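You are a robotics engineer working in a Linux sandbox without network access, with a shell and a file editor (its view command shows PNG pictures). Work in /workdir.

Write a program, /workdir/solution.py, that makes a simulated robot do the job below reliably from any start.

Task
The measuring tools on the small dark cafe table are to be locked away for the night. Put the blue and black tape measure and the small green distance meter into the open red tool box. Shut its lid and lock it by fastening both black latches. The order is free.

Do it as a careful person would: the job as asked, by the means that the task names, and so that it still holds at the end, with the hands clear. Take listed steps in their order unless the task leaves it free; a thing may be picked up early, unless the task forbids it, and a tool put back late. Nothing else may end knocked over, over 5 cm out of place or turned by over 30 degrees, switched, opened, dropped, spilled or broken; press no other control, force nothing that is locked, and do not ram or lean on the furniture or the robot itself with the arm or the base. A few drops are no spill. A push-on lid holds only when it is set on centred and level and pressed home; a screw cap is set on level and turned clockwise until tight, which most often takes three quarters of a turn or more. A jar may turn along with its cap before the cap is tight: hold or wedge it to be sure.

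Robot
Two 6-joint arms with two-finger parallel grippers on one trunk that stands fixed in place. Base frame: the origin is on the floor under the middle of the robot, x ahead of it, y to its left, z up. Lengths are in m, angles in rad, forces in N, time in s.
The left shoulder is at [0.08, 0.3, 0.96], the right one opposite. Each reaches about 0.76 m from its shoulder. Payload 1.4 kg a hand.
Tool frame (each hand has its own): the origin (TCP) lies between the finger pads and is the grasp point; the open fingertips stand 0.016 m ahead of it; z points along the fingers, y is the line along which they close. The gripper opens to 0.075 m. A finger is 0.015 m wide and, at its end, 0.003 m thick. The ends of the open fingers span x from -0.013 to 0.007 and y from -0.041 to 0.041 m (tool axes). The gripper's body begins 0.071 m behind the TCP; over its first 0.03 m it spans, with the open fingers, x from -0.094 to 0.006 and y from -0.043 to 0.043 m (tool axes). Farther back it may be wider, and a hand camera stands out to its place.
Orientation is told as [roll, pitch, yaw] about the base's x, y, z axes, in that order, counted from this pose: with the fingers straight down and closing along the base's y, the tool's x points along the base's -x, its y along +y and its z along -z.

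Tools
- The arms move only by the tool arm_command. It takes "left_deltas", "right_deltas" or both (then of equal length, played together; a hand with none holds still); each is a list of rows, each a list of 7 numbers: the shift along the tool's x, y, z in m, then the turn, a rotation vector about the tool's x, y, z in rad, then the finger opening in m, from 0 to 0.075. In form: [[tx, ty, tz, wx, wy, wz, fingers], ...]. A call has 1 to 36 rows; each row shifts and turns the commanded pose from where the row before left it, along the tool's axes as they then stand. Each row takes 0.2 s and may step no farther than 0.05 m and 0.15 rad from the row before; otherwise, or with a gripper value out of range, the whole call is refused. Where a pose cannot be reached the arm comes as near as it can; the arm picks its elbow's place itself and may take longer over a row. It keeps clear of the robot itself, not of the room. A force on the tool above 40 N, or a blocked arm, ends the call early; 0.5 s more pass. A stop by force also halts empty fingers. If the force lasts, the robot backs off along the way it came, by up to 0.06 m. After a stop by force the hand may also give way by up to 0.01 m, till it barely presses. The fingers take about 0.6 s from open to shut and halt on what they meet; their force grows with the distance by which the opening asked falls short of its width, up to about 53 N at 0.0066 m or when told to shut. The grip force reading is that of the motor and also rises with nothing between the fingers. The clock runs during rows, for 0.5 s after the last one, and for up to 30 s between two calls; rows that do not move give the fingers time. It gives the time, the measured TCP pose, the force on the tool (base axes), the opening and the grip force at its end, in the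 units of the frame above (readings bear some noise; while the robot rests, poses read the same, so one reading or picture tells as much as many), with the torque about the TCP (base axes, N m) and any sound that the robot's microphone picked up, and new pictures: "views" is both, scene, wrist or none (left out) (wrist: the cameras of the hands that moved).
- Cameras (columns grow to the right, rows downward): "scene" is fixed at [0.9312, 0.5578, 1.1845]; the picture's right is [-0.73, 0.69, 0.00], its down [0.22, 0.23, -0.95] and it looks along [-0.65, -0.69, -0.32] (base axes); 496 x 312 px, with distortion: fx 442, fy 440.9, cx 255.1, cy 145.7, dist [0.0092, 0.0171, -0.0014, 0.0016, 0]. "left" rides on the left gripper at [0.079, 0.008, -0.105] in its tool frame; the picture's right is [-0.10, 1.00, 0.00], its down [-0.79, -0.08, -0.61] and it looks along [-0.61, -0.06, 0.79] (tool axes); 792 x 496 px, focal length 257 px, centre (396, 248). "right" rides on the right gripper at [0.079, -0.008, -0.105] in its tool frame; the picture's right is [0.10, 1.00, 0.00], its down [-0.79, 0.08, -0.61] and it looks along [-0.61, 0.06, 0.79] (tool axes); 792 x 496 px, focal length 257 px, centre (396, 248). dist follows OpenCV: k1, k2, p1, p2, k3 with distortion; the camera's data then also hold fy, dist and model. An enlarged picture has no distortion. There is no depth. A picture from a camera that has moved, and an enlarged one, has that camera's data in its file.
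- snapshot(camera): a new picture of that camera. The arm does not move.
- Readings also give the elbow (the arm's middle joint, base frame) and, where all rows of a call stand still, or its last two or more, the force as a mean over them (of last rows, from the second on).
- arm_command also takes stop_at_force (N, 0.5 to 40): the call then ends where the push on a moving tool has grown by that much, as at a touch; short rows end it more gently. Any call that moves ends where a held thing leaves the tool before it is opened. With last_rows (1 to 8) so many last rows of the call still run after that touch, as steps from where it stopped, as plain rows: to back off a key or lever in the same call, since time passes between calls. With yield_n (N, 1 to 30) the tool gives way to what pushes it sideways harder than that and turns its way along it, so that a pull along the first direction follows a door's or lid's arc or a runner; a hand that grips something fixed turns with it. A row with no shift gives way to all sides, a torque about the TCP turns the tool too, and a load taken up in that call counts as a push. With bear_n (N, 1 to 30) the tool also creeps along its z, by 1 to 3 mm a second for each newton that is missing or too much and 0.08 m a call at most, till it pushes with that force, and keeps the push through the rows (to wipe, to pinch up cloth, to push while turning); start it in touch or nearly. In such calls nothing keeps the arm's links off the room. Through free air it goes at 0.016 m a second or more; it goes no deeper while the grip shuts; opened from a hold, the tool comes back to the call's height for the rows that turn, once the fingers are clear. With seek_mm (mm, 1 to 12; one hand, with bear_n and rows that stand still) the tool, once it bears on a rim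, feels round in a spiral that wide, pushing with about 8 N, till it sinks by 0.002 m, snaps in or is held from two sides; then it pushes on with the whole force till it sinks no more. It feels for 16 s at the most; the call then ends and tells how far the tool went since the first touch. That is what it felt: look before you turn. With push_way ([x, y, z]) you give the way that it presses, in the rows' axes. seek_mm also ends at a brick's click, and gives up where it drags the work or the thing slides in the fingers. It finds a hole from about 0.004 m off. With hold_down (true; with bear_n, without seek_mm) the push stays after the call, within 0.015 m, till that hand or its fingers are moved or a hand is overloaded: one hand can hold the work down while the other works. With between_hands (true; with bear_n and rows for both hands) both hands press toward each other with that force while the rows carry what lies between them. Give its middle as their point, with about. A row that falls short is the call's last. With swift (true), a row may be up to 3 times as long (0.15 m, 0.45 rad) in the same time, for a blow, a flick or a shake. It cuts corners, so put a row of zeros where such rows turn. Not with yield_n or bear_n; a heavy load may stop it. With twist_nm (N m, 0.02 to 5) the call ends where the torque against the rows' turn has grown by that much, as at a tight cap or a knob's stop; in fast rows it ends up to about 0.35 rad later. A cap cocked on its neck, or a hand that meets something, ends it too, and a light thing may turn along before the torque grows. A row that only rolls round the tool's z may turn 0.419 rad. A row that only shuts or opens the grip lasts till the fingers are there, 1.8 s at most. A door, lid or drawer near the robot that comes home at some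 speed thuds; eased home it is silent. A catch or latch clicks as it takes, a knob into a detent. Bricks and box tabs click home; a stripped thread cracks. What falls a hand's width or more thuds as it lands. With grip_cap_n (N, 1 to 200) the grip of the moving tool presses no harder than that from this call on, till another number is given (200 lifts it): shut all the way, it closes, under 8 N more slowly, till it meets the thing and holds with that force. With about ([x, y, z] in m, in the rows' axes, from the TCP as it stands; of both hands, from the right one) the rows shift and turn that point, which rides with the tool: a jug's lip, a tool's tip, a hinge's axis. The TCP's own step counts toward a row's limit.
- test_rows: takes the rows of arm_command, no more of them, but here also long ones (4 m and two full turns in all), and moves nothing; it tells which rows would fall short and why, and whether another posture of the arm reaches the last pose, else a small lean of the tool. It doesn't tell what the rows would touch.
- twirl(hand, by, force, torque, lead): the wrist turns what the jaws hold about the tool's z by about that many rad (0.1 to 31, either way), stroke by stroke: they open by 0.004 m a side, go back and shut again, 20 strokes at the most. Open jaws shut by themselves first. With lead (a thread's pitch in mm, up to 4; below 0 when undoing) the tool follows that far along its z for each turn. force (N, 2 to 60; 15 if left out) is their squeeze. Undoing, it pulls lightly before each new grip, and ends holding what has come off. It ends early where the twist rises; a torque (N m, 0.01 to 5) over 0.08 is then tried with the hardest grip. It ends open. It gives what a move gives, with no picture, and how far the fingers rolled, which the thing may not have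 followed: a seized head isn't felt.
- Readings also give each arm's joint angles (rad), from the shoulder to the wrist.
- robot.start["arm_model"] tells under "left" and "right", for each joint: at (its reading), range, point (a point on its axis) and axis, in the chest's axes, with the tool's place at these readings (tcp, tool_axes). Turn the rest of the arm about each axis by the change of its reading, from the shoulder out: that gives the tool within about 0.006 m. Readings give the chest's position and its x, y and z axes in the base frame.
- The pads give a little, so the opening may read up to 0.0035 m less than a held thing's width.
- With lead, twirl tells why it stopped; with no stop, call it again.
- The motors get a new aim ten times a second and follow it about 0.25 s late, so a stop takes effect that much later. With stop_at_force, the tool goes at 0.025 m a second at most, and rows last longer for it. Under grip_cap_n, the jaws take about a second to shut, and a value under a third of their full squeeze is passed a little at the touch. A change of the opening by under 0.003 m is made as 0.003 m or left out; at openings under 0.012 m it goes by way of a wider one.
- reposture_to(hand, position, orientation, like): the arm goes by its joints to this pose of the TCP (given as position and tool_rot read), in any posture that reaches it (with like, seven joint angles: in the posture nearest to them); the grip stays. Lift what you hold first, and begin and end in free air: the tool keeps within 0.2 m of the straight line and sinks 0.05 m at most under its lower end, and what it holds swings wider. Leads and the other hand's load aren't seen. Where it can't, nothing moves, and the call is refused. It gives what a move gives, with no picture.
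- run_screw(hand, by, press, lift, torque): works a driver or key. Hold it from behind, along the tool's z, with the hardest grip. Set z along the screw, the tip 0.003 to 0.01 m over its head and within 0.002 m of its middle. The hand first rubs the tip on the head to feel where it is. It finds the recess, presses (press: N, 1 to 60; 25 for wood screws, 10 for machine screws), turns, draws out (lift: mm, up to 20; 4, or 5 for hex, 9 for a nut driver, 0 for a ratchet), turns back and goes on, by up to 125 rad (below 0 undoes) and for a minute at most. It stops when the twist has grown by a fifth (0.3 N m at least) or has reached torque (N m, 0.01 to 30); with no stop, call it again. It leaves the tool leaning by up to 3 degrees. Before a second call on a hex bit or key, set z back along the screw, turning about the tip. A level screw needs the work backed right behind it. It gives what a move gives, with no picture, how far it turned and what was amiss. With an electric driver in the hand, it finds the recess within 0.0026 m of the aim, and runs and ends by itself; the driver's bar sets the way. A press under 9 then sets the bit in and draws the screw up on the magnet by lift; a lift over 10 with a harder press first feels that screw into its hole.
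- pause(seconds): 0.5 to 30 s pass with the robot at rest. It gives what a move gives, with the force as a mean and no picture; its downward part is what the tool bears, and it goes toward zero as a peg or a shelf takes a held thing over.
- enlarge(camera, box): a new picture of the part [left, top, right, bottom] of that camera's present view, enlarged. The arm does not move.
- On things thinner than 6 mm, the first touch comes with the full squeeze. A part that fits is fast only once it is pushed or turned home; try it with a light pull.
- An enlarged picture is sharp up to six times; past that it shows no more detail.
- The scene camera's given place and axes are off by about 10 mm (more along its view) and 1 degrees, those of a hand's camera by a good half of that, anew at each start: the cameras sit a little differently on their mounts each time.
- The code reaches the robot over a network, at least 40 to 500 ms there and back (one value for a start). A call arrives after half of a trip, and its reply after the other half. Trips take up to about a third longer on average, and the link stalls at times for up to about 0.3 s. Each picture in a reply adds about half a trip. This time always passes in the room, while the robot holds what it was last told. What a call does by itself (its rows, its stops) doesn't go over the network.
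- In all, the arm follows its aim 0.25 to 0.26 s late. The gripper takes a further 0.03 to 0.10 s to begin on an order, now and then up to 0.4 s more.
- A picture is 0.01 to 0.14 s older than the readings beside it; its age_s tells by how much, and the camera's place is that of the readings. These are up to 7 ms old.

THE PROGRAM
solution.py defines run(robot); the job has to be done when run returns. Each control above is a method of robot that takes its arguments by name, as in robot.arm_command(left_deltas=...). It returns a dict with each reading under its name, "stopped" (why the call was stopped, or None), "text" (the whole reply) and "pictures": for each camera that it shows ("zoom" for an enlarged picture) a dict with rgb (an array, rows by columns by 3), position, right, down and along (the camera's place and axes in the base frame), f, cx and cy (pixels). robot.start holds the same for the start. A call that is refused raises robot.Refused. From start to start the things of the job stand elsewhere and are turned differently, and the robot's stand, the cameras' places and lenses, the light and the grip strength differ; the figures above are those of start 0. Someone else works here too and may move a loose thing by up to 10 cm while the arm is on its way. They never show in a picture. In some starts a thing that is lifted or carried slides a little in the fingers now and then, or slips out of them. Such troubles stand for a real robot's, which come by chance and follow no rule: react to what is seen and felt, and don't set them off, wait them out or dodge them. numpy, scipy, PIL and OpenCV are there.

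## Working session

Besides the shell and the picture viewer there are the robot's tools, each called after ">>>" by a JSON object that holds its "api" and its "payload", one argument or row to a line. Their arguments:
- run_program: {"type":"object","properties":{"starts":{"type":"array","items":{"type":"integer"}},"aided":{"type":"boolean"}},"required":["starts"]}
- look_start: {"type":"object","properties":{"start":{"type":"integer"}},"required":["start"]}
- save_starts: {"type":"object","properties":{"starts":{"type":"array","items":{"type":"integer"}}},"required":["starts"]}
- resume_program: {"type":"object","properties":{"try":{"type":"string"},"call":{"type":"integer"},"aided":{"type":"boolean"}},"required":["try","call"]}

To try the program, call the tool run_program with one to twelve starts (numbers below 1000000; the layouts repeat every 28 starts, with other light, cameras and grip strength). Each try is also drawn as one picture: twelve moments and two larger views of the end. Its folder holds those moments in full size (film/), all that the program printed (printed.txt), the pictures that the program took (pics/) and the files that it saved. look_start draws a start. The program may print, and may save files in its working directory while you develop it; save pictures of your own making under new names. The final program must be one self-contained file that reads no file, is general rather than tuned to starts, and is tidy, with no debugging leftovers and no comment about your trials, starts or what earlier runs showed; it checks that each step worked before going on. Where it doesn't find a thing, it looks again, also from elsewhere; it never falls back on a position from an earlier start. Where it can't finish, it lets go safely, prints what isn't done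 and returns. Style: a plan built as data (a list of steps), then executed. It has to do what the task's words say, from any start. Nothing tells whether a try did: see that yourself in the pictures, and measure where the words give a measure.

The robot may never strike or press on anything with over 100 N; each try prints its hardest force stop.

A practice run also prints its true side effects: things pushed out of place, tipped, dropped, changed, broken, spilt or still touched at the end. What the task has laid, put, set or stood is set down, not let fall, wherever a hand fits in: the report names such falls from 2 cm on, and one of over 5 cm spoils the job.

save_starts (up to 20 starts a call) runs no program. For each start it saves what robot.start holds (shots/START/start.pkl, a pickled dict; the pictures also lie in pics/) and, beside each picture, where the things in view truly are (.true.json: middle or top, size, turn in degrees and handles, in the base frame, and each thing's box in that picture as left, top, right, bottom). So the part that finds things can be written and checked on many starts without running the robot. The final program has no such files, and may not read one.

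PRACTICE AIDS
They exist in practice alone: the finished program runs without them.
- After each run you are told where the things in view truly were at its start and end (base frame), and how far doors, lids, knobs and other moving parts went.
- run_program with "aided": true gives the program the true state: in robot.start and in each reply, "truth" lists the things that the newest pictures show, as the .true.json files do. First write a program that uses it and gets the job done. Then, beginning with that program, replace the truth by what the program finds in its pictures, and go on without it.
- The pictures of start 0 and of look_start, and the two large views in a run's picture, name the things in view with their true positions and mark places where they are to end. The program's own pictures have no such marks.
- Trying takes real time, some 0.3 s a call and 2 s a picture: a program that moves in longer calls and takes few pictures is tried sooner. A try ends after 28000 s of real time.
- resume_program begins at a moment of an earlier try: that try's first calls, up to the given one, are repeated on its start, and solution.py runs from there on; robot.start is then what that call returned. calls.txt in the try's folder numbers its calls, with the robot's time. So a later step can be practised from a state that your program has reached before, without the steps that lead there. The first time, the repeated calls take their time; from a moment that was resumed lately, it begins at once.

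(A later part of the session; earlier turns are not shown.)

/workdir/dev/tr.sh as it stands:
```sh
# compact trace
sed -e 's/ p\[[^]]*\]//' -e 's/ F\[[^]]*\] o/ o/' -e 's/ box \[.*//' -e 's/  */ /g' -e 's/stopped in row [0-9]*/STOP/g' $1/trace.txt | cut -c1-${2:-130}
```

```bash
cd /workdir && wc src/*.py && cat src/f_job.py src/g_run.py
```

```text
  316  1666 13951 src/a_geom.py
  144   992  7390 src/b_solid.py
  560  3400 29937 src/c_sight.py
  393  2371 19202 src/d_plan.py
  180   856  8330 src/e_arms.py
  367  1651 16477 src/f_job.py
   51   205  2000 src/g_run.py
 2011 11141 97287 total


# ---------------------------------------------------------------- the skills

LID_HAND, LATCH_HAND = 'right', 'left'
LID_SHUT, LATCH_SHUT, LATCH_CATCH = 0.04, 0.055, 0.11
LATCH_FORCES = (6, 10, 14, 18)


class Job:
    """The skills of which the plan is made; each ends with a look at what it has done."""

    def __init__(self, robot):
        self.robot, self.world = robot, World(robot.start)
        self.arms = Arms(robot, self.world)
        self.box_found = self.lid_seen_shut = False
        self.surveyed, self.seen_packed, self.fastened, self.bearing = set(), set(), set(), None

    # ---- finding things

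    def find_box(self):
        """Look for the box with each camera and, failing that, once more with the arms drawn back."""
        world, arms = self.world, self.arms
        pictures = [arms.snap(camera) for camera in ('scene',) + HANDS]
        self.box_found = any(map(world.find_box, pictures))
        if not self.box_found:
            for hand in HANDS:
                arms.glide(hand, [AT_REST], 0.03)
            return
        for picture in pictures:
            if picture.fitted or world.learn(picture):
                self.notice(picture)

    def holder(self, thing):
        return next((hand for hand, load in self.arms.loads.items() if load and load.thing is thing), None)

    def notice(self, picture):
        """Bring what is known of the things on the table up to date with a picture."""
        for thing in self.world.things[::-1]:
            if not self.world.is_packed(thing) and not self.holder(thing):
                if thing.pose is None or self.world.confirm(thing, picture) is False:
                    self.world.discover(thing, picture)

    def locate(self, thing, picture):
        """Check a thing's place in a picture: True if seen, None if hidden, False if it is gone."""
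        seen = None if thing.pose is None else self.world.confirm(thing, picture)
        if not seen and self.world.discover(thing, picture):
            seen = True
        if seen is False:
            thing.pose = None
            self.seen_packed.discard(thing)
        if seen and self.world.is_packed(thing):
            self.seen_packed.add(thing)
        return seen

    def look_from(self, hand, target, wish, opening=WIDE):
        """Take a hand's camera to where it sees a point well, and look."""
        arms = self.arms
        arms.rise(hand)
        arms.set_grip(hand, opening)
        arms.travel(hand, plan_look(self.world, hand, arms.obstacles(hand), arms.joints(hand), target, wish))
        return arms.look(hand)

    def survey(self, hand):
        """Look at the box with the wrist rolled in three ways, to learn how the arm truly stands."""
        if hand in self.surveyed:
            return
        if other_hand(hand) in self.surveyed:
            self.arms.rest(other_hand(hand))
        fitted = 0
        for roll in (0.0, 1.2, -1.2, 0.6, -0.6):
            target = spot(self.world.box(), (0.2, 0, 0.03))
            picture = self.look_from(hand, target, lambda q, eyes: 2 * (q[:, 5] - roll) ** 2
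                                     + 30 * (np.linalg.norm(eyes - target, axis=1) - 0.32) ** 2)
            fitted += picture.fitted
            if picture.fitted:
                self.notice(picture)
            if fitted == 3:
                break
        if fitted < 2:
            raise Stuck(f'the {hand} camera does not make out the box')
        self.surveyed.add(hand)

    def inspect(self, hand, thing):
        """Look closely at a thing, aslant at its side."""
        target, side = thing.pose[:3, 3], (thing.pose @ level_frame(thing)[0])[:3, 1]

        def wish(q, eyes):
            aslant = np.abs(unit(eyes - target) @ side)
            return 40 * (np.linalg.norm(eyes - target, axis=1) - 0.24) ** 2 + 12 * (aslant - 0.55) ** 2

        return self.look_from(hand, target, wish)

    def find(self, thing, first_hand=HANDS[0]):
        """Look for a thing all over the table and in the box."""
        world, arms = self.world, self.arms
        if self.locate(thing, arms.look(first_hand)) or self.locate(thing, arms.look('scene')):
            return
        places = [(0.24, 0, 0.02), (0, 0, 0.03), (0.2, -0.12, 0.02), (0.2, 0.1, 0.02), (0.02, 0, 0.03)]
        for hand in (first_hand, other_hand(first_hand)):
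            arms.rest(other_hand(hand))
            self.survey(hand)
            for place in places:
                target = spot(world.box(), place)
                above = target + DICE.normal(0, 0.06, 3) + 0.3 * Z
                if self.locate(thing, self.look_from(hand, target, lambda q, eyes: 20 * ((eyes - above) ** 2).sum(1))):
                    return
        thing.pose = None
        raise Stuck(f'the {thing.name} is not to be seen')

    # ---- packing

    def expect(self, thing, place):
        if thing.pose is None or not near(place, thing.pose, 0.02, 0.3):
            raise Stuck(f'the {thing.name} is no longer where it was')

    def expect_box(self, hand):
        """Look whether the box and its lid are still as they were."""
        box, lid = self.world.box(), self.world.lid
        if not self.arms.look(hand).fitted:
            self.arms.look('scene')
        if not near(box, self.world.box(), 0.02, 0.1) or abs(self.world.lid - lid) > 0.1:
            raise Stuck('the box is no longer as it was')

    def hover(self, hand, thing, pitch):
        """Bring the open hand over a thing; give the grasp, the postures down to it and the obstacles."""
        world, arms, first = self.world, self.arms, thing.pose
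        for _ in range(3):
            planned = [t.pose for t in world.things]
            grasp = plan_grasps(world, hand, thing, arms.obstacles(hand, without=thing), [pitch])[0]
            arms.set_grip(hand, grasp.opening)
            obstacles = arms.obstacles(hand, without=thing) + [thing_obstacle(thing, 0.012)]
            descent = way_out(arms.body(hand), obstacles, grasp.posture, Z, 0.06, 0.03)[::-1]
            tools = inverse(thing.pose) @ world.arm(hand).forward(descent)
            arms.travel(hand, descent[0])
            picture = arms.look(hand)
            self.locate(thing, picture)
            self.expect(thing, first)
            self.notice(picture)
            if all(place is None or near(place, t.pose, 0.006, 0.12) for place, t in zip(planned, world.things)):
                break
        self.expect(thing, first)
        return grasp, world.arm(hand).solve(thing.pose @ tools), obstacles

    def take(self, thing):
        """Pick a thing up."""
        world, arms, planned = self.world, self.arms, thing.pose
        transfer = plan_transfer(world, thing)
        hand = transfer.grasp.hand
        if transfer.grasp.cost > 1.6:
            raise Stuck(f'no hand fits round the {thing.name}')
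        arms.rest(other_hand(hand))
        self.survey(hand)
        self.expect(thing, planned)
        if not thing.coloured:
            self.locate(thing, self.inspect(hand, thing))
            self.expect(thing, planned)
        arms.rise(hand)
        grasp, descent, obstacles = self.hover(hand, thing, transfer.grasp.pitch)
        arms.follow(hand, descent, obstacles)
        arms.settle(hand, descent[-1])
        arms.set_grip(hand, 0.0)
        width = 2 * level_frame(thing)[1][1]
        with supposing(thing, thing.pose):
            world.confirm(thing, arms.look(hand))
        if not width - 0.008 < arms.opening(hand) < width + 0.004:
            arms.set_grip(hand, grasp.opening)
            arms.rise(hand, 0.06)
            thing.pose = None
            raise Stuck(f'the fingers missed the {thing.name}')
        arms.loads[hand] = Load(thing, grasp.hold, width, transfer.packer)

    def set_down(self, hand, setting, in_box):
        """Carry the held thing to a place, let the ground take its weight, and let go."""
        world, arms = self.world, self.arms
        thing, hold, width, _ = arms.loads[hand]
        obstacles = arms.obstacles(hand, hollow=in_box)
        descent = way_out(arms.body(hand), obstacles, setting.posture, Z, 0.17 if in_box else 0.04, 0.03)[::-1]
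        tools = inverse(world.box()) @ world.arm(hand).forward(descent)
        arms.rise(hand, 0.04)
        arms.travel(hand, descent[0])
        self.expect_box(hand)
        descent = world.arm(hand).solve(world.box() @ tools)
        arms.follow(hand, descent, obstacles)
        arms.sags[hand] = np.zeros(6)
        arms.glide(hand, descent[-1:], 0.005)
        level, place = level_frame(thing)[0], arms.tool(hand) @ hold
        heading = math.atan2(*(place @ level)[1::-1, 0])
        thing.pose = thing.resting(world.box()[2, 3] + WALL * in_box, level[:3, :3].T, *place[:2, 3], heading)
        arms.loads[hand] = None
        arms.set_grip(hand, min(WIDE, width + 0.014))
        arms.rise(hand, 0.05)

    def put(self, hand):
        """Set the held thing down in the box or, to be taken anew, on the table."""
        world = self.world
        thing, hold, _, packer = self.arms.loads[hand]
        later = [t for t in world.things if t is not thing and t.pose is not None and not world.is_packed(t)]
        if packer:
            setting = plan_staging(world, hand, thing, hold, packer)
        elif later:
            setting = plan_sharing(world, hand, thing, hold, later[0])
        else:
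            setting = plan_packing(world, hand, thing, hold)
        self.set_down(hand, setting, not packer)
        self.locate(thing, self.arms.look(hand))

    def busy_hand(self):
        """The hand that is nearer to the box."""
        return min(HANDS, key=lambda hand: np.linalg.norm((self.arms.tool(hand) - self.world.box())[:3, 3]))

    def pack(self, thing):
        """Go on with packing a thing, from wherever it now is."""
        if not self.holder(thing):
            if thing.pose is None or self.world.is_packed(thing):
                self.find(thing, self.busy_hand())
            if self.world.is_packed(thing):
                return
            self.take(thing)
        self.put(self.holder(thing))

    # ---- locking

    def shut_lid(self):
        """Lower the lid between the open fingers and slip them out from under it."""
        world, arms, hand = self.world, self.arms, LID_HAND
        arms.rest(other_hand(hand))
        self.survey(hand)
        arms.rise(hand)
        arms.set_grip(hand, WIDE)
        if world.lid > 0.3:
            stroke = plan_lowering(world, hand, arms.joints(other_hand(hand)))
            arms.travel(hand, stroke(world.lid - 0.05, 0.075))
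            self.expect_box(hand)
            first = world.lid - 0.05
            for outs in ((0.04,), np.linspace(0.04, 0, 5)):
                arms.make_up(hand)
                arms.glide(hand, [stroke(first, out) for out in outs], 0.011)
            arms.glide(hand, [stroke(angle) for angle in np.linspace(first, 0.07, 40)], 0.012)
            world.unsettle(0.003, 0.07)
            arms.make_up(hand)
            arms.glide(hand, [stroke(0.03, out) for out in np.linspace(0, 0.07, 18)], 0.005)
            world.unsettle(0.003, 0.0)
            pictures = [arms.look(hand)]
        else:
            target = spot(world.box(), (BOX_HALF, BOX_HALF, BOX_HEIGHT))
            pictures = [self.look_from(hand, target, lambda q, eyes: 0.0)]
        pictures.append(arms.look('scene'))
        self.lid_seen_shut = any(picture.fitted for picture in pictures) and world.lid < LID_SHUT

    def steadying(self, push):
        """The force on the lid that keeps the box in its place against a push on a latch."""
        return self.world.box()[:3, :3] @ (1 + 0.55 * push, 0, -6 - 0.4 * push)

    def hold_box(self):
        """Bear down on the lid with the shut fingertips."""
        world, arms, hand = self.world, self.arms, LID_HAND
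        self.survey(LATCH_HAND)
        arms.rise(hand)
        arms.set_grip(hand, 0.0)
        stroke = plan_bearing(world, hand, arms.joints(other_hand(hand)))
        arms.travel(hand, stroke(0.05))
        arms.make_up(hand)
        arms.glide(hand, [stroke(0.002)], 0.01)
        self.bearing = stroke(-0.002)
        arms.strain({hand: self.bearing}, {hand: self.steadying(0)})
        world.unsettle(0.003)

    def is_holding(self):
        return (self.bearing is not None and self.arms.is_at(LID_HAND, self.bearing, 0.02, 0.2)
                and self.arms.reply[LID_HAND + '_force'][2] > 2)

    def release_box(self):
        if self.bearing is not None:
            bearing, self.bearing = self.bearing, None
            self.arms.strain({LID_HAND: bearing}, {LID_HAND: np.zeros(3)})
            self.arms.rise(LID_HAND, 0.04)

    def press_latch(self, stroke, push):
        """Set the fingertips on an upright latch, press it against the other hand, and draw back."""
        world, arms, hand = self.world, self.arms, LATCH_HAND
        arms.settle(hand, stroke(LATCH_CATCH, 0.03))
        arms.make_up(hand)
        arms.glide(hand, [stroke(LATCH_CATCH, out) for out in (0.02, 0.01, 0)], 0.005)
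        touching = {hand: arms.joints(hand), LID_HAND: self.bearing}
        for force in (push, 0):
            arms.strain(touching, {hand: -force * world.box()[:3, 0], LID_HAND: self.steadying(force)})
        arms.glide(hand, [stroke(LATCH_CATCH, 0.03)], 0.006)
        world.unsettle(0.002)

    def inspect_latch(self, side):
        """Look at a latch from the side, where a small lean shows; tell whether it showed."""
        target, (outward, across) = spot(self.world.box(), (0.13, side * 0.072, 0.15)), self.world.box()[:3, :2].T

        def wish(q, eyes):
            sight = unit(eyes - target)
            return (60 * (np.linalg.norm(eyes - target, axis=1) - 0.17) ** 2
                    + 20 * (sight @ outward - 0.58) ** 2 + 20 * (np.abs(sight @ across) - 0.8) ** 2)

        return self.world.measure_latch(self.look_from(LATCH_HAND, target, wish, 0.0), side)

    def fasten(self, side):
        """Swing a latch up with the fingertips, then press it ever harder till it is home."""
        world, arms, hand = self.world, self.arms, LATCH_HAND
        if not self.is_holding():
            self.release_box()
            self.hold_box()
        arms.rise(hand)
        arms.set_grip(hand, 0.0)
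        stroke, clicks = plan_latching(world, hand, arms.joints(LID_HAND), side), arms.clicks
        arms.travel(hand, stroke(1.8, 0.06))
        self.expect_box(hand)
        arms.make_up(hand)
        arms.glide(hand, [stroke(1.8, out) for out in (0.04, 0.02, 0)]
                   + [stroke(angle) for angle in np.linspace(1.8, LATCH_CATCH, 14)]
                   + [stroke(LATCH_CATCH, 0.03)], 0.008)
        world.latches[side] = LATCH_CATCH
        if world.measure_latch(arms.look(hand), side) and world.latches[side] > 0.55:
            raise Stuck('the latch did not swing up')
        for push in LATCH_FORCES:
            self.press_latch(stroke, push)
            seen = world.measure_latch(arms.look(hand), side)
            if arms.clicks > clicks or (seen and not LATCH_SHUT / 2 < world.latches[side] < 0.55):
                break
        arms.glide(hand, [stroke(LATCH_CATCH, 0.06)], 0.012)
        seen = self.inspect_latch(side)
        if world.latches[side] < LATCH_SHUT if seen else arms.clicks > clicks:
            self.fastened.add(side)

    def clear_hands(self):
        self.release_box()
        for hand in HANDS:
            self.arms.rest(hand)

    # ---- checks

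    def is_found(self, thing):
        return thing.pose is not None

    def is_stowed(self, thing):
        return thing in self.seen_packed

    def is_fastened(self, side):
        return side in self.fastened

    def hands_are_clear(self):
        return all(map(self.arms.is_resting, HANDS))

    # ---- mishaps

    def recover(self):
        """Get the empty hands out of tight places."""
        for hand in HANDS:
            if self.box_found and not self.arms.loads[hand] and (hand != LID_HAND or self.bearing is None):
                with suppress(Stuck, self.robot.Refused):
                    self.arms.rise(hand)

    def let_go(self):
        """Set down what is held, and draw both hands back."""
        for hand in HANDS:
            load = self.arms.loads[hand]
            if load:
                with suppress(Stuck, self.robot.Refused):
                    self.set_down(hand, plan_staging(self.world, hand, load.thing, load.hold, hand), False)
        if self.box_found:
            with suppress(Stuck, self.robot.Refused):
                self.clear_hands()


# ---------------------------------------------------------------- the plan

Step = namedtuple('Step', 'what action is_done tries')


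def looking_steps(job):
    steps = [Step('find the tool box', job.find_box, lambda: job.box_found, 3),
             Step('look the table over', partial(job.survey, LATCH_HAND), lambda: LATCH_HAND in job.surveyed, 3)]
    return steps + [Step(f'find the {thing.name}', partial(job.find, thing), partial(job.is_found, thing), 3)
                    for thing in job.world.things]


def working_steps(job, things):
    steps = [Step(f'put the {thing.name} into the box', partial(job.pack, thing), partial(job.is_stowed, thing), 10)
             for thing in things]
    steps += [Step('shut the lid', job.shut_lid, lambda: job.lid_seen_shut, 4)]
    steps += [Step(f'fasten the {name} latch', partial(job.fasten, side), partial(job.is_fastened, side), 4)
              for name, side in (('first', -1), ('second', 1))]
    return steps + [Step('draw the hands back', job.clear_hands, job.hands_are_clear, 3)]


def carry_out(job, steps):
    """Do the steps in turn, each till its check holds; give those that are left undone."""
    for k, step in enumerate(steps):
        for _ in range(step.tries):
            if step.is_done():
                break
            try:
                step.action()
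            except (Stuck, job.robot.Refused) as trouble:
                print(f'{step.what}: {trouble}')
                job.recover()
        if not step.is_done():
            return steps[k:]
    return []


def run(robot):
    job = Job(robot)
    undone = carry_out(job, looking_steps(job))
    if undone:
        undone += working_steps(job, job.world.things)
    else:
        undone = carry_out(job, working_steps(job, packing_order(job.world)))
    if undone:
        job.let_go()
        print('Not done: ' + '; '.join(step.what for step in undone))
    else:
        print('Both tools are in the box, its lid is shut and both latches are fastened.')
```

```bash
cd /workdir && cat src/e_arms.py && sh dev/tr.sh runs/014_start8 230 | head -70
```

```text
# ---------------------------------------------------------------- moving the arms

JOINT_DRAG = np.array([0.004, 0.0095, 0.0065, 0.0055, 0.0055, 0.0045])
Load = namedtuple('Load', 'thing hold width packer')


class Arms:
    """Turns planned postures into the robot's rows and keeps track of both hands.

    A soft joint lags behind its aim: by a drag against its last motion, and by a sag under load.
    The aims lead by both.
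    """

    def __init__(self, robot, world):
        self.robot, self.world, self.reply = robot, world, robot.start
        self.grips = {hand: min(WIDE, self.opening(hand)) for hand in HANDS}
        self.aims = {hand: self.joints(hand) for hand in HANDS}
        self.drags = {hand: np.zeros(6) for hand in HANDS}
        self.sags = {hand: np.zeros(6) for hand in HANDS}
        self.loads = {hand: None for hand in HANDS}
        self.clicks = 0

    def joints(self, hand):
        return np.array(self.reply[hand + '_joint angles'])[self.world.chains[hand].used]

    def tool(self, hand):
        return self.world.arm(hand).forward(self.joints(hand))

    def opening(self, hand):
        return self.reply[hand + '_opening']

    def body(self, hand):
        load = self.loads[hand]
        opening = self.opening(hand) if load else self.grips[hand]
        return Body(self.world.arm(hand), opening, load_points(load.thing, load.hold) if load else None)

    def obstacles(self, hand, hollow=False, without=None):
        if self.loads[hand]:
            without = self.loads[hand].thing
        return obstacles_for(self.world, hand, self.joints(other_hand(hand)), hollow, without)

    def make_up(self, hand):
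        """From now on, lead by the hand's present lag."""
        self.sags[hand] = (self.aims[hand] - self.drags[hand] - self.joints(hand)).clip(-0.06, 0.06)

    def led(self, hand, path):
        """The aims that make the arm go through some postures."""
        before, aims = self.aims[hand] - self.sags[hand] - self.drags[hand], []
        for posture in path:
            self.drags[hand] = (self.drags[hand] + 2 * (posture - before)).clip(-JOINT_DRAG, JOINT_DRAG)
            aims.append(posture + self.sags[hand] + self.drags[hand])
            before = posture
        return aims

    def moves(self, hand, aims):
        tools = self.world.chains[hand].forward(np.vstack([self.aims[hand], aims]))
        return six_of(inverse(tools[:-1]) @ tools[1:])

    def play(self, aims, paces, wait=1):
        """Go through aims, with one hand or both, by a pace a row; tell why it ended early, if it did."""
        clocks, steps = {}, {}
        for hand in aims:
            lengths = np.linalg.norm(self.moves(hand, aims[hand]).reshape(-1, 2, 3), axis=2) * (1, 0.29)
            clocks[hand] = np.r_[0, np.cumsum(lengths.max(1) / paces + 1e-6)]
        count = math.ceil(max(clock[-1] for clock in clocks.values()))
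        for hand, clock in clocks.items():
            ticks = np.arange(1, count + wait + 1) * clock[-1] / count
            steps[hand] = np.c_[tuple(np.interp(ticks, clock, angles)
                                      for angles in np.vstack([self.aims[hand], aims[hand]]).T)]
        for first in range(0, count + wait, 36):
            part = {hand: steps[hand][first:first + 36] for hand in aims}
            self.reply = self.robot.arm_command(**{
                hand + '_deltas': [[*move.tolist(), self.grips[hand]] for move in self.moves(hand, part[hand])]
                for hand in aims})
            stop = self.reply['stopped'] or ('out of reach' if 'out of reach' in self.reply['text'] else None)
            self.clicks += 'click' in self.reply['text']
            for hand in aims:
                if 'the measured one' in self.reply['text']:
                    self.sags[hand], self.drags[hand] = np.zeros((2, 6))
                self.aims[hand] = self.joints(hand) + self.sags[hand] + self.drags[hand] if stop else part[hand][-1]
            stop = self.lost_load() or stop
            if stop:
                return stop
        return None

    def lost_load(self):
        """Take note of a thing that has left the fingers, and tell of it."""
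        for hand, load in self.loads.items():
            if load and self.opening(hand) < load.width - 0.012:
                self.loads[hand] = load.thing.pose = None
                return f'the {load.thing.name} slipped out'
        return None

    def strain(self, postures, forces):
        """Let the fingertips, which touch something at these postures, press on it with these forces."""
        return self.play({hand: [self.world.chains[hand].straining(postures[hand], force) + self.sags[hand]]
                          for hand, force in forces.items()}, 0.012, 3)

    def glide(self, hand, path, paces):
        """Go through postures in one go."""
        stop = self.play({hand: self.led(hand, path)}, paces)
        if stop:
            raise Stuck(f'the {hand} arm stopped: {stop}')

    def paces(self, hand, path, obstacles):
        paces = np.clip(0.7 * self.body(hand).gaps(path, obstacles).min(1), 0.011, 0.038)
        return ndimage.minimum_filter1d(paces, 5)

    def follow(self, hand, path, obstacles):
        """Go through a tight place, stretch by stretch, making up for the lag before each."""
        paces = self.paces(hand, path, obstacles)
        for stretch in np.array_split(np.arange(len(path)), len(path) // 7 + 1):
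            self.make_up(hand)
            self.glide(hand, path[stretch], paces[stretch])

    def is_at(self, hand, posture, distance, angle):
        return near(self.tool(hand), self.world.arm(hand).forward(posture), distance, angle)

    def settle(self, hand, posture):
        """Take out what is left of the lag at a posture."""
        if not self.is_at(hand, posture, 0.002, 0.015):
            self.make_up(hand)
            self.glide(hand, [posture], 0.01)

    def travel(self, hand, posture):
        """Go to a posture through the open air."""
        stop = None
        for _ in range(3):
            if self.is_at(hand, posture, *((0.015, 0.1) if stop else (0.003, 0.02))):
                return
            obstacles = self.obstacles(hand)
            path = way_between(self.body(hand), obstacles, self.joints(hand), posture)
            if not self.loads[hand] and np.abs(self.aims[hand] - self.joints(hand)).max() > 0.045:
                self.aims[hand] = self.joints(hand)
            self.make_up(hand)
            self.sags[hand] *= self.loads[hand] is not None
            stop = self.play({hand: self.led(hand, path)}, self.paces(hand, path, obstacles))
            if stop != 'out of reach':
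                break
        if stop:
            raise Stuck(f'the {hand} arm stopped: {stop}')

    def set_grip(self, hand, opening):
        if abs(opening - self.grips[hand]) > 0.002:
            self.grips[hand] = float(opening)
            self.play({hand: [self.aims[hand]]}, 0.01, 0)

    def rise(self, hand, length=0.0):
        """Leave a tight place: upward or, where the fingers lie level, backward."""
        tool = self.tool(hand)
        depth = self.world.box()[2, 3] + BOX_HEIGHT + 0.04 - tool[2, 3]
        hollow = self.world.over_box(tool[:3, 3]) and depth > -0.02 and self.world.lid > 0.8
        way = Z if hollow or self.loads[hand] or tool[2, 2] < -0.6 else -tool[:3, 2]
        obstacles = self.obstacles(hand, hollow)
        path = way_out(self.body(hand), obstacles, self.joints(hand), way, max(length, hollow * depth))
        if len(path) > 1:
            self.follow(hand, path[1:], obstacles)

    def is_resting(self, hand):
        return np.abs(AT_REST - self.joints(hand)).max() < 0.1

    def rest(self, hand):
        if not self.is_resting(hand):
            self.rise(hand)
            self.travel(hand, AT_REST)

    def snap(self, camera):
        return self.world.pictures({**self.reply, 'pictures': self.robot.snapshot(camera=camera)['pictures']})[0]

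    def look(self, camera):
        """A new picture, with the box's outline in it taken in."""
        picture = self.snap(camera)
        with ExitStack() as stack:
            for hand, load in self.loads.items():
                if load:
                    stack.enter_context(supposing(load.thing, self.tool(hand) @ load.hold))
            self.world.learn(picture)
        return picture
 discover d scene True [ 0.65 3633.77] at [260. 10. 14.] up2 err [3. 3. 0.] 1
 discover t scene True [0. 0.] at [168. 51. 33.] up2 err [2. 2. 0.] -1
 confirm d left True [ 0.81 3710.58] at [280. 31. 14.] up2 err [-26. 2. 0.] 3
 confirm t left True [ 0.75 1653.37] at [176. 78. 33.] up2 err [-23. -11. 0.] -7
 confirm d right None [46. 0.98 5.1 ] at [274. 38. 14.] up2 err [-27. -7. 0.] 3
 confirm t right False [0. 0.] at [170. 84. 33.] up2 err [-22. -20. 0.] -6
 discover t right False [0. 0.] at [170. 84. 33.] up2 err [-22. -20. 0.] -6
#4 t5 l n5 o0.0749 <survey/look_from>
#5 look left False [102. 0.55 27.8 ]
#6 t9 l n14 o0.0749 <survey/look_from>
#7 look left True [80. 0.91 13.87]
 confirm d left True [ 0.78 4008.62] at [281. 31. 14.] up2 err [-27. 2. 0.] 1
 confirm t left True [ 0.78 1136.18] at [178. 79. 33.] up2 err [-25. -10. 0.] -6
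#8 t16 l n24 o0.0749 <survey/look_from>
#9 look left False [124. 0.89 70.52]
#10 t22 l n22 o0.0749 <survey/look_from>
#11 look left True [97. 0.93 15.22]
 confirm d left True [ 0.82 3748.95] at [277. 29. 14.] up2 err [-23. 1. -0.] 2
 confirm t left True [ 0.78 1745.13] at [173. 77. 33.] up2 err [-20. -12. 0.] -7
#12 t27 l n17 o0.0749 <survey/look_from>
#13 look left False [116. 0.92 54.93]
 plan_transfer 0.29 distance meter left 0.06 pitch 0.30 None
#14 t37 r n11 o0.0749 <pack/take> e[-1 0 0] 0
#15 t42 r n19 o0.0749 <pack/take>
#16 t47 l n21 o0.0749 <take/hover>
#17 look left True [41. 0.71 1.94]
 confirm d left True [ 0.72 3980.84] at [288. 49. 14.] up2 err [-44. -5. -0.] 3
 confirm d left True [ 0.73 3991.07] at [288. 50. 14.] up2 err [-45. -6. -0.] 2
 confirm t left True [ 0.71 1224.68] at [182. 90. 33.] up2 err [-35. -15. 0.] 3
#18 t49 l n3 o0.0749 <take/hover>
#19 look left True [35. 0.89 2.15]
 confirm d left True [ 0.72 4011.92] at [288. 51. 14.] up2 err [-46. -7. -0.] 3
 confirm d left True [ 0.72 4008.15] at [288. 51. 14.] up2 err [-46. -6. -0.] 3
 confirm t left False [ 0.69 1310.67] at [182. 93. 33.] up2 err [-37. -17. 0.] 3
 discover t left True [ 0.84 700.86] at [160. 120. 33.] up2 err [-40. -53. 0.] -81
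#20 t52 l n2 o0.0749 <take/hover>
#21 look left True [39. 0.36 1.91]
 confirm d left True [ 0.72 4019.65] at [289. 51. 14.] up2 err [-47. -6. -0.] 3
 confirm d left True [ 0.72 4035.54] at [289. 51. 14.] up2 err [-47. -6. -0.] 3
 confirm t left True [ 0.76 250.36] at [160. 122. 33.] up2 err [-42. -53. 0.] -85
#22 t54 l n4 o0.0749 <pack/take> e[-2 0 0] 0
#23 t55 l n4 o0.0739 <pack/take> e[ 1 7 26] 3
#24 t56 l n4 o0.0749 STOP (left hand): the force on the tool passed its limit at 44 N (the readings are from after the stop); the commanded pose is now the measured one stops so far: 1, the hardest at 44 N STOP (left hand): the fo
PRINT put the distance meter into the box: the left arm stopped: STOP (left hand): the force on the tool passed its limit at 44 N (the readings are from after the stop); the commanded pose is now the measured one
#25 t58 l n5 o0.0749 stops so far: 1, the hardest at 44 N <recover> e[ 3 0 -5] 1
#26 t59 r n3 o0.0749 stops so far: 1, the hardest at 44 N <recover> e[ 0 0 -2] 1
 plan_transfer 0.29 distance meter left 0.06 pitch 0.30 None
#27 t62 r n4 o0.0749 stops so far: 1, the hardest at 44 N <pack/take>
#28 t63 l n2 o0.0749 stops so far: 1, the hardest at 44 N <pack/take> e[0 0 0] 0
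#29 t64 l n3 o0.0749 stops so far: 1, the hardest at 44 N <take/hover>
#30 look left True [38. 0.82 0.21]
 confirm d left True [ 0.72 4040.03] at [288. 51. 14.] up2 err [-46. -7. -0.] 3
 confirm d left True [ 0.72 4042.4 ] at [288. 51. 14.] up2 err [-46. -7. -0.] 3
 confirm t left True [ 0.75 357.24] at [161. 122. 33.] up2 err [-43. -53. 0.] -87
#31 t67 l n4 o0.0749 stops so far: 1, the hardest at 44 N <pack/take> e[-3 -1 0] 1
#32 t68 l n4 o0.0739 stops so far: 1, the hardest at 44 N <pack/take> e[ 0 7 25] 2
#33 t69 l n3 o0.0749 STOP (left hand): the force on the tool passed its limit at 45 N (the readings are from after the stop); the commanded pose is now the measured one stops so far: 2, the hardest at 45 N STOP (left hand): the fo
PRINT put the distance meter into the box: the left arm stopped: STOP (left hand): the force on the tool passed its limit at 45 N (the readings are from after the stop); the commanded pose is now the measured one
#34 t71 l n5 o0.0749 stops so far: 2, the hardest at 45 N <recover> e[ 4 1 -8] 2
#35 t72 r n3 o0.0749 stops so far: 2, the hardest at 45 N <recover> e[0 2 0] 1
 plan_transfer 0.29 distance meter left 0.06 pitch 0.30 None
#36 t75 r n4 o0.0749 stops so far: 2, the hardest at 45 N <pack/take>
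#37 t76 l n2 o0.0749 stops so far: 2, the hardest at 45 N <pack/take> e[0 0 1] 0
#38 t77 l n3 o0.0749 stops so far: 2, the hardest at 45 N <take/hover>
#39 look left True [38. 0.82 0.17]
 confirm d left True [ 0.72 4037.73] at [288. 51. 14.] up2 err [-46. -7. -0.] 3
 confirm d left True [ 0.72 4042.29] at [288. 51. 14.] up2 err [-46. -6. -0.] 3
 confirm t left True [ 0.79 405.72] at [160. 122. 33.] up2 err [-42. -53. 0.] -87
#40 t80 l n4 o0.0749 stops so far: 2, the hardest at 45 N <pack/take> e[ 0 -1 0] 0
#41 t81 l n4 o0.0739 stops so far: 2, the hardest at 45 N <pack/take> e[ 2 6 26] 2
```

```bash
cd /workdir && cat src/a_geom.py
```

```text
"""Lock the tape measure and the distance meter into the red tool box."""
import math
from collections import namedtuple
from contextlib import ExitStack, contextmanager, suppress
from functools import partial

import cv2
import numpy as np
from scipy import ndimage
from scipy.optimize import least_squares
from scipy.spatial import ConvexHull
from scipy.spatial.transform import Rotation

# ---------------------------------------------------------------- geometry

X, Y, Z = np.eye(3)
FINGERS_DOWN = np.diag([-1.0, 1.0, -1.0])
DICE = np.random.default_rng(0)


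def turn(vector):
    """Rotation matrices of one or many rotation vectors."""
    return Rotation.from_rotvec(vector).as_matrix()


def turn_of(matrix):
    """Rotation vectors of one or many rotation matrices."""
    return Rotation.from_matrix(matrix).as_rotvec()


def about(axis, angle):
    """Rotation matrices about a unit axis by one or many angles."""
    k = np.array([[0, -axis[2], axis[1]], [axis[2], 0, -axis[0]], [-axis[1], axis[0], 0]])
    angle = np.asarray(angle, float)[..., None, None]
    return np.eye(3) + np.sin(angle) * k + (1 - np.cos(angle)) * (k @ k)


def pose(position=(0, 0, 0), rotation=np.eye(3)):
    """Homogeneous 4 x 4 poses; both arguments may be stacks."""
    position, rotation = np.asarray(position, float), np.asarray(rotation, float)
    out = np.zeros(np.broadcast_shapes(position.shape[:-1], rotation.shape[:-2]) + (4, 4))
    out[..., :3, :3], out[..., :3, 3], out[..., 3, 3] = rotation, position, 1
    return out


def inverse(t):
    back = np.swapaxes(t[..., :3, :3], -1, -2)
    return pose(-(back @ t[..., :3, 3:])[..., 0], back)


def carry(t, points):
    """Points (n x 3) of a frame, seen from outside; t may be a stack."""
    return np.asarray(points, float) @ np.swapaxes(t[..., :3, :3], -1, -2) + t[..., None, :3, 3]


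def spot(t, point):
    return t[..., :3, :3] @ np.asarray(point, float) + t[..., :3, 3]


def shifted(t, offset):
    return pose(t[..., :3, 3] + offset, t[..., :3, :3])


def nudge(six):
    """The small pose of a shift (three numbers) and a turn (three more)."""
    return pose(six[..., :3], turn(six[..., 3:6]))


def six_of(t):
    return np.concatenate([t[..., :3, 3], turn_of(t[..., :3, :3])], -1)


def near(a, b, distance, angle):
    """Whether two poses are within a distance and an angle of each other."""
    shift, swing = np.linalg.norm(six_of(inverse(a) @ b).reshape(2, 3), axis=1)
    return shift < distance and swing < angle


def wrapped(angle):
    return (angle + np.pi) % (2 * np.pi) - np.pi


def unit(vector):
    vector = np.asarray(vector, float)
    return vector / np.linalg.norm(vector, axis=-1, keepdims=True)


def along_lines(corners, spacing, closed=False):
    """Points along a chain of straight lines."""
    corners = np.asarray(corners, float)
    if closed:
        corners = np.vstack([corners, corners[:1]])
    out = [] if closed else [corners[:1]]
    for a, b in zip(corners[:-1], corners[1:]):
        out.append(np.linspace(a, b, int(np.linalg.norm(b - a) / spacing) + 2)[1:])
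    return np.vstack(out)


def search(cost, mean, spread, rounds=14, count=60):
    """The least cost, and where it is, by sampling ever closer round the best samples."""
    mean, spread = np.array(mean, float), np.array(spread, float)
    best = (cost(mean[None])[0], mean)
    for _ in range(rounds):
        samples = mean + spread * DICE.standard_normal((count, len(mean)))
        samples[0] = best[1]
        costs = cost(samples)
        good = np.argsort(costs)[:count // 6]
        best = (costs[good[0]], samples[good[0]])
        mean, spread = samples[good].mean(0), 0.55 * spread + 0.45 * samples[good].std(0)
    return best


def explore(cost, low, high, count=4000):
    """Like search, but between bounds and from the best few of a wide scatter."""
    low, high = np.array(low, float), np.array(high, float)
    samples = DICE.uniform(low, high, (count, len(low)))
    found = sorted(zip(cost(samples), samples), key=lambda f: f[0])
    for keep, share, rounds in ((10, 0.1, 5), (3, 0.05, 10)):
        found = sorted((search(lambda x: cost(x.clip(low, high)), where, (high - low) * share, rounds, 42)
                        for _, where in found[:keep]), key=lambda f: f[0])
    return found[0][0], found[0][1].clip(low, high)


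Block = namedtuple('Block', 'back half give')


def block(frame, low, high, give=0.0):
    """An obstacle between two corners in a frame; fingertips and load may come nearer by give."""
    low, high = np.asarray(low, float), np.asarray(high, float)
    back = inverse(frame @ pose((low + high) / 2))[:3]
    return Block(back.astype(np.float32), (np.abs(high - low) / 2).astype(np.float32)[:, None], give)


def block_points(low, high, spacing):
    """Points along the twelve edges of a block."""
    (x0, y0, z0), (x1, y1, z1) = low, high
    ring = [(x0, y0), (x1, y0), (x1, y1), (x0, y1)]
    rings = [along_lines([(x, y, z) for x, y in ring], spacing, True) for z in (z0, z1)]
    posts = [along_lines([(x, y, z0), (x, y, z1)], spacing)[1:-1] for x, y in ring]
    return np.vstack(rings + posts)


def distance_to(obstacle, points):
    """Signed distances from a block to points, given as four rows x, y, z, 1."""
    over = np.abs(obstacle.back @ points) - obstacle.half
    inside = np.minimum(np.maximum(np.maximum(over[0], over[1]), over[2]), 0)
    np.maximum(over, 0, out=over)
    return np.sqrt(over[0] ** 2 + over[1] ** 2 + over[2] ** 2) + inside


# ---------------------------------------------------------------- the arm and the hand

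WIDE = 0.075
FINGERTIP = 0.016
JOINT_STIFFNESS = np.array([60.0, 60.0, 60.0, 25.0, 25.0, 10.0])


class Chain:
    """Kinematics of one arm, with all joints at zero as the reference posture."""

    def __init__(self, model, chest):
        self.used = [i for i, axis in enumerate(model['axis']) if np.linalg.norm(axis) > 0.5]
        self.limits = np.array(model['range'])[self.used]
        self.axes = unit(np.array(model['axis'])[self.used])
        self.points = np.array(model['point'])[self.used] + chest
        tool_axes = Rotation.from_matrix(np.array(model['tool_axes']).T).as_matrix()
        self.tool = pose(np.array(model['tcp']) + chest, tool_axes)
        links = self.links(-np.array(model['at'])[self.used])
        self.axes = np.round(np.einsum('kij,kj->ki', links[:, :3, :3], self.axes))
        self.points = np.array([spot(link, p) for link, p in zip(links, self.points)])
        self.tool = links[5] @ self.tool
        self.wrist = self.points[5] + self.axes[5] * ((self.points[4] - self.points[5]) @ self.axes[5])

    def links(self, q):
        """How each link has moved from the reference posture: (..., 6, 4, 4)."""
        out, total = [], np.eye(4)
        for i, (axis, point) in enumerate(zip(self.axes, self.points)):
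            rotation = about(axis, q[..., i])
            total = total @ pose(point - rotation @ point, rotation)
            out.append(total)
        return np.stack(out, -3)

    def forward(self, q):
        return self.links(np.asarray(q, float))[..., 5, :, :] @ self.tool

    def solve(self, t):
        """Elbow-up joint angles for tool poses; the elbow's goes below zero out of reach."""
        moved = t @ inverse(self.tool)
        wrist = spot(moved, self.wrist) - self.points[0]
        heading = np.arctan2(wrist[..., 1], wrist[..., 0])
        rotation = about(Z, -heading) @ moved[..., :3, :3]
        pointing = rotation @ self.tool[:3, 2]
        pitch = np.arctan2(pointing[..., 0], pointing[..., 2]) % (2 * np.pi)
        pitch = np.where(pitch > 1.6 * np.pi, pitch - 2 * np.pi, pitch)
        swing = np.arccos(np.clip(pointing[..., 1] * self.tool[1, 2], -1, 1))
        shoulder = self.points[1] - self.points[0]
        upper, fore = self.points[2] - self.points[1], self.points[3] - self.points[2]
        neck = self.wrist[2] - self.points[3][2]
        out = np.hypot(wrist[..., 0], wrist[..., 1]) - shoulder[0] - neck * np.sin(pitch)
        up = wrist[..., 2] - shoulder[2] - neck * np.cos(pitch)
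        a, b = math.hypot(upper[0], upper[2]), math.hypot(fore[0], fore[2])
        cosine = (out ** 2 + up ** 2 - a * a - b * b) / (2 * a * b)
        bend = np.arccos(np.clip(cosine, -1, 1))
        lean = np.arctan2(out, up) - np.arctan2(b * np.sin(bend), a + b * np.cos(bend))
        elbow = bend - math.atan2(fore[0], fore[2])
        rest = about(self.axes[4], -swing) @ about(Y, -pitch) @ rotation
        roll = np.arctan2((rest @ X) @ np.cross(self.axes[5], X), rest[..., 0, 0])
        return np.stack([heading * self.axes[0][2], lean, np.where(cosine > 1, 1 - cosine, elbow),
                         wrapped(pitch - lean - elbow), swing, roll], -1)

    def straining(self, q, force):
        """The joint angles to aim at, for the soft joints to press with the fingertips at a posture."""
        links, tip = self.links(q), spot(self.forward(q), FINGERTIP * Z)
        axes = np.einsum('kij,kj->ki', links[:, :3, :3], self.axes)
        pivots = np.einsum('kij,kj->ki', links[:, :3, :3], self.points) + links[:, :3, 3]
        return q + np.cross(axes, tip - pivots) @ force / JOINT_STIFFNESS

    def room(self):
        """Joint limits, with the elbow kept from straightening."""
        limits = self.limits.copy()
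        limits[2, 0] = 0.5
        return limits

    def slack(self, q):
        """How far the tightest joint is from its limit."""
        limits = self.room()
        return np.minimum(q - limits[:, 0], limits[:, 1] - q).min(-1)


class TrueChain:
    """An arm as it really stands: its shoulder is off, and so is each joint's reading."""

    def __init__(self, chain, errors):
        self.chain, self.offsets = chain, errors[..., 6:12]
        self.base = pose(chain.points[0]) @ nudge(errors[..., :6]) @ pose(-chain.points[0])
        self.tool, self.points, self.wrist = chain.tool, chain.points, chain.wrist
        self.room, self.slack = chain.room, chain.slack

    def links(self, q):
        return self.base @ self.chain.links(q + self.offsets)

    def forward(self, q):
        return self.base @ self.chain.forward(q + self.offsets)

    def solve(self, t):
        return self.chain.solve(inverse(self.base) @ t) - self.offsets


def finger_corners(opening, side):
    """The inner and the outer outline of one finger in the tool frame."""
    outline = np.array([(0.007, 0.016, 0.003), (-0.008, 0.016, 0.003), (-0.05, -0.02, 0.014),
                        (-0.094, -0.042, 0.022), (-0.094, -0.062, 0.023), (0.007, -0.062, 0.024),
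                        (0.007, -0.045, 0.024)])
    x, z, thick = outline.T
    return (np.c_[x, np.full(len(x), side * opening / 2), z],
            np.c_[x, side * (opening / 2 + thick), z])


class Body:
    """The hand, the arm and what the hand holds, as small balls that ride on the links."""

    def __init__(self, arm, opening, load=None, upper_arm=False):
        parts = []
        for side in (-1, 1):
            inner, outer = finger_corners(opening, side)
            parts += [(along_lines(inner[:4], 0.012), 0.0), (along_lines(outer, 0.011, True), 0.0),
                      (along_lines([inner[0], inner[6]], 0.012), 0.0)]
        parts.append((block_points((-0.088, -0.037, -0.078), (0.0, 0.037, -0.068), 0.013), 0.006))
        parts.append((along_lines([(-0.044, 0, -0.1), (-0.044, 0, -0.19)], 0.015), 0.031))
        parts.append((along_lines([(-0.01, 0, -0.107), (0.075, 0, -0.107)], 0.01), 0.008))
        side = np.sign(arm.points[0][1])
        parts.append((np.array([(0.089, side * y, -0.11) for y in (0.0, 0.012)]), 0.019))
        tips = [points[:, 2] > -0.025 for points, _ in parts]
        if load is not None:
            parts.append((load, 0.0))
            tips.append(np.ones(len(load), bool))
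        balls = [(5, carry(arm.tool, points), radius) for points, radius in parts]
        motor = arm.wrist - np.outer([0.05, 0.065, 0.078], X)
        balls.append((3, motor, 0.036))
        balls.append((3, along_lines([arm.points[3], motor[0]], 0.025), 0.036))
        balls.append((2, along_lines([arm.points[2], arm.points[3]], 0.025), 0.04))
        if upper_arm:
            balls.append((1, along_lines([arm.points[1], arm.points[2]], 0.03), 0.04))
        self.arm = arm
        self.link = np.concatenate([np.full(len(p), k) for k, p, _ in balls])
        self.centres = np.vstack([p for _, p, _ in balls])
        self.radii = np.concatenate([np.full(len(p), r, np.float32) for _, p, r in balls])
        self.tips = np.zeros(len(self.link), np.float32)
        self.tips[:sum(map(len, tips))] = np.concatenate(tips)

    def placed(self, q):
        links = self.arm.links(q)
        out = np.empty(links.shape[:-3] + self.centres.shape)
        for k in np.unique(self.link):
            out[..., self.link == k, :] = carry(links[..., k, :, :], self.centres[self.link == k])
        return out

    def gaps(self, q, obstacles):
        """The distance from each obstacle (columns) in each posture (rows)."""
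        q = np.atleast_2d(q)
        out = np.empty((len(q), len(obstacles)))
        for i in range(0, len(q), 60):
            points = np.ones((4, len(q[i:i + 60]) * len(self.link)), np.float32)
            points[:3] = self.placed(q[i:i + 60]).reshape(-1, 3).T
            for k, obstacle in enumerate(obstacles):
                distances = distance_to(obstacle, points).reshape(-1, len(self.link))
                out[i:i + 60, k] = (distances + (obstacle.give * self.tips - self.radii)).min(1)
        return out

    def crowding(self, q, obstacles, scale=0.008):
        """A cost for postures: 1 at a touch or at a joint's limit, and fading with distance."""
        slack = self.arm.slack(q)
        cost = np.where(slack > 0, np.exp(-np.abs(slack) / 0.02), 50 - 50 * slack)
        gaps = self.gaps(q[slack > 0], obstacles) / scale
        cost[slack > 0] += np.where(gaps > 0, np.exp(-np.abs(gaps)), 1 - gaps).sum(1)
        return cost
```

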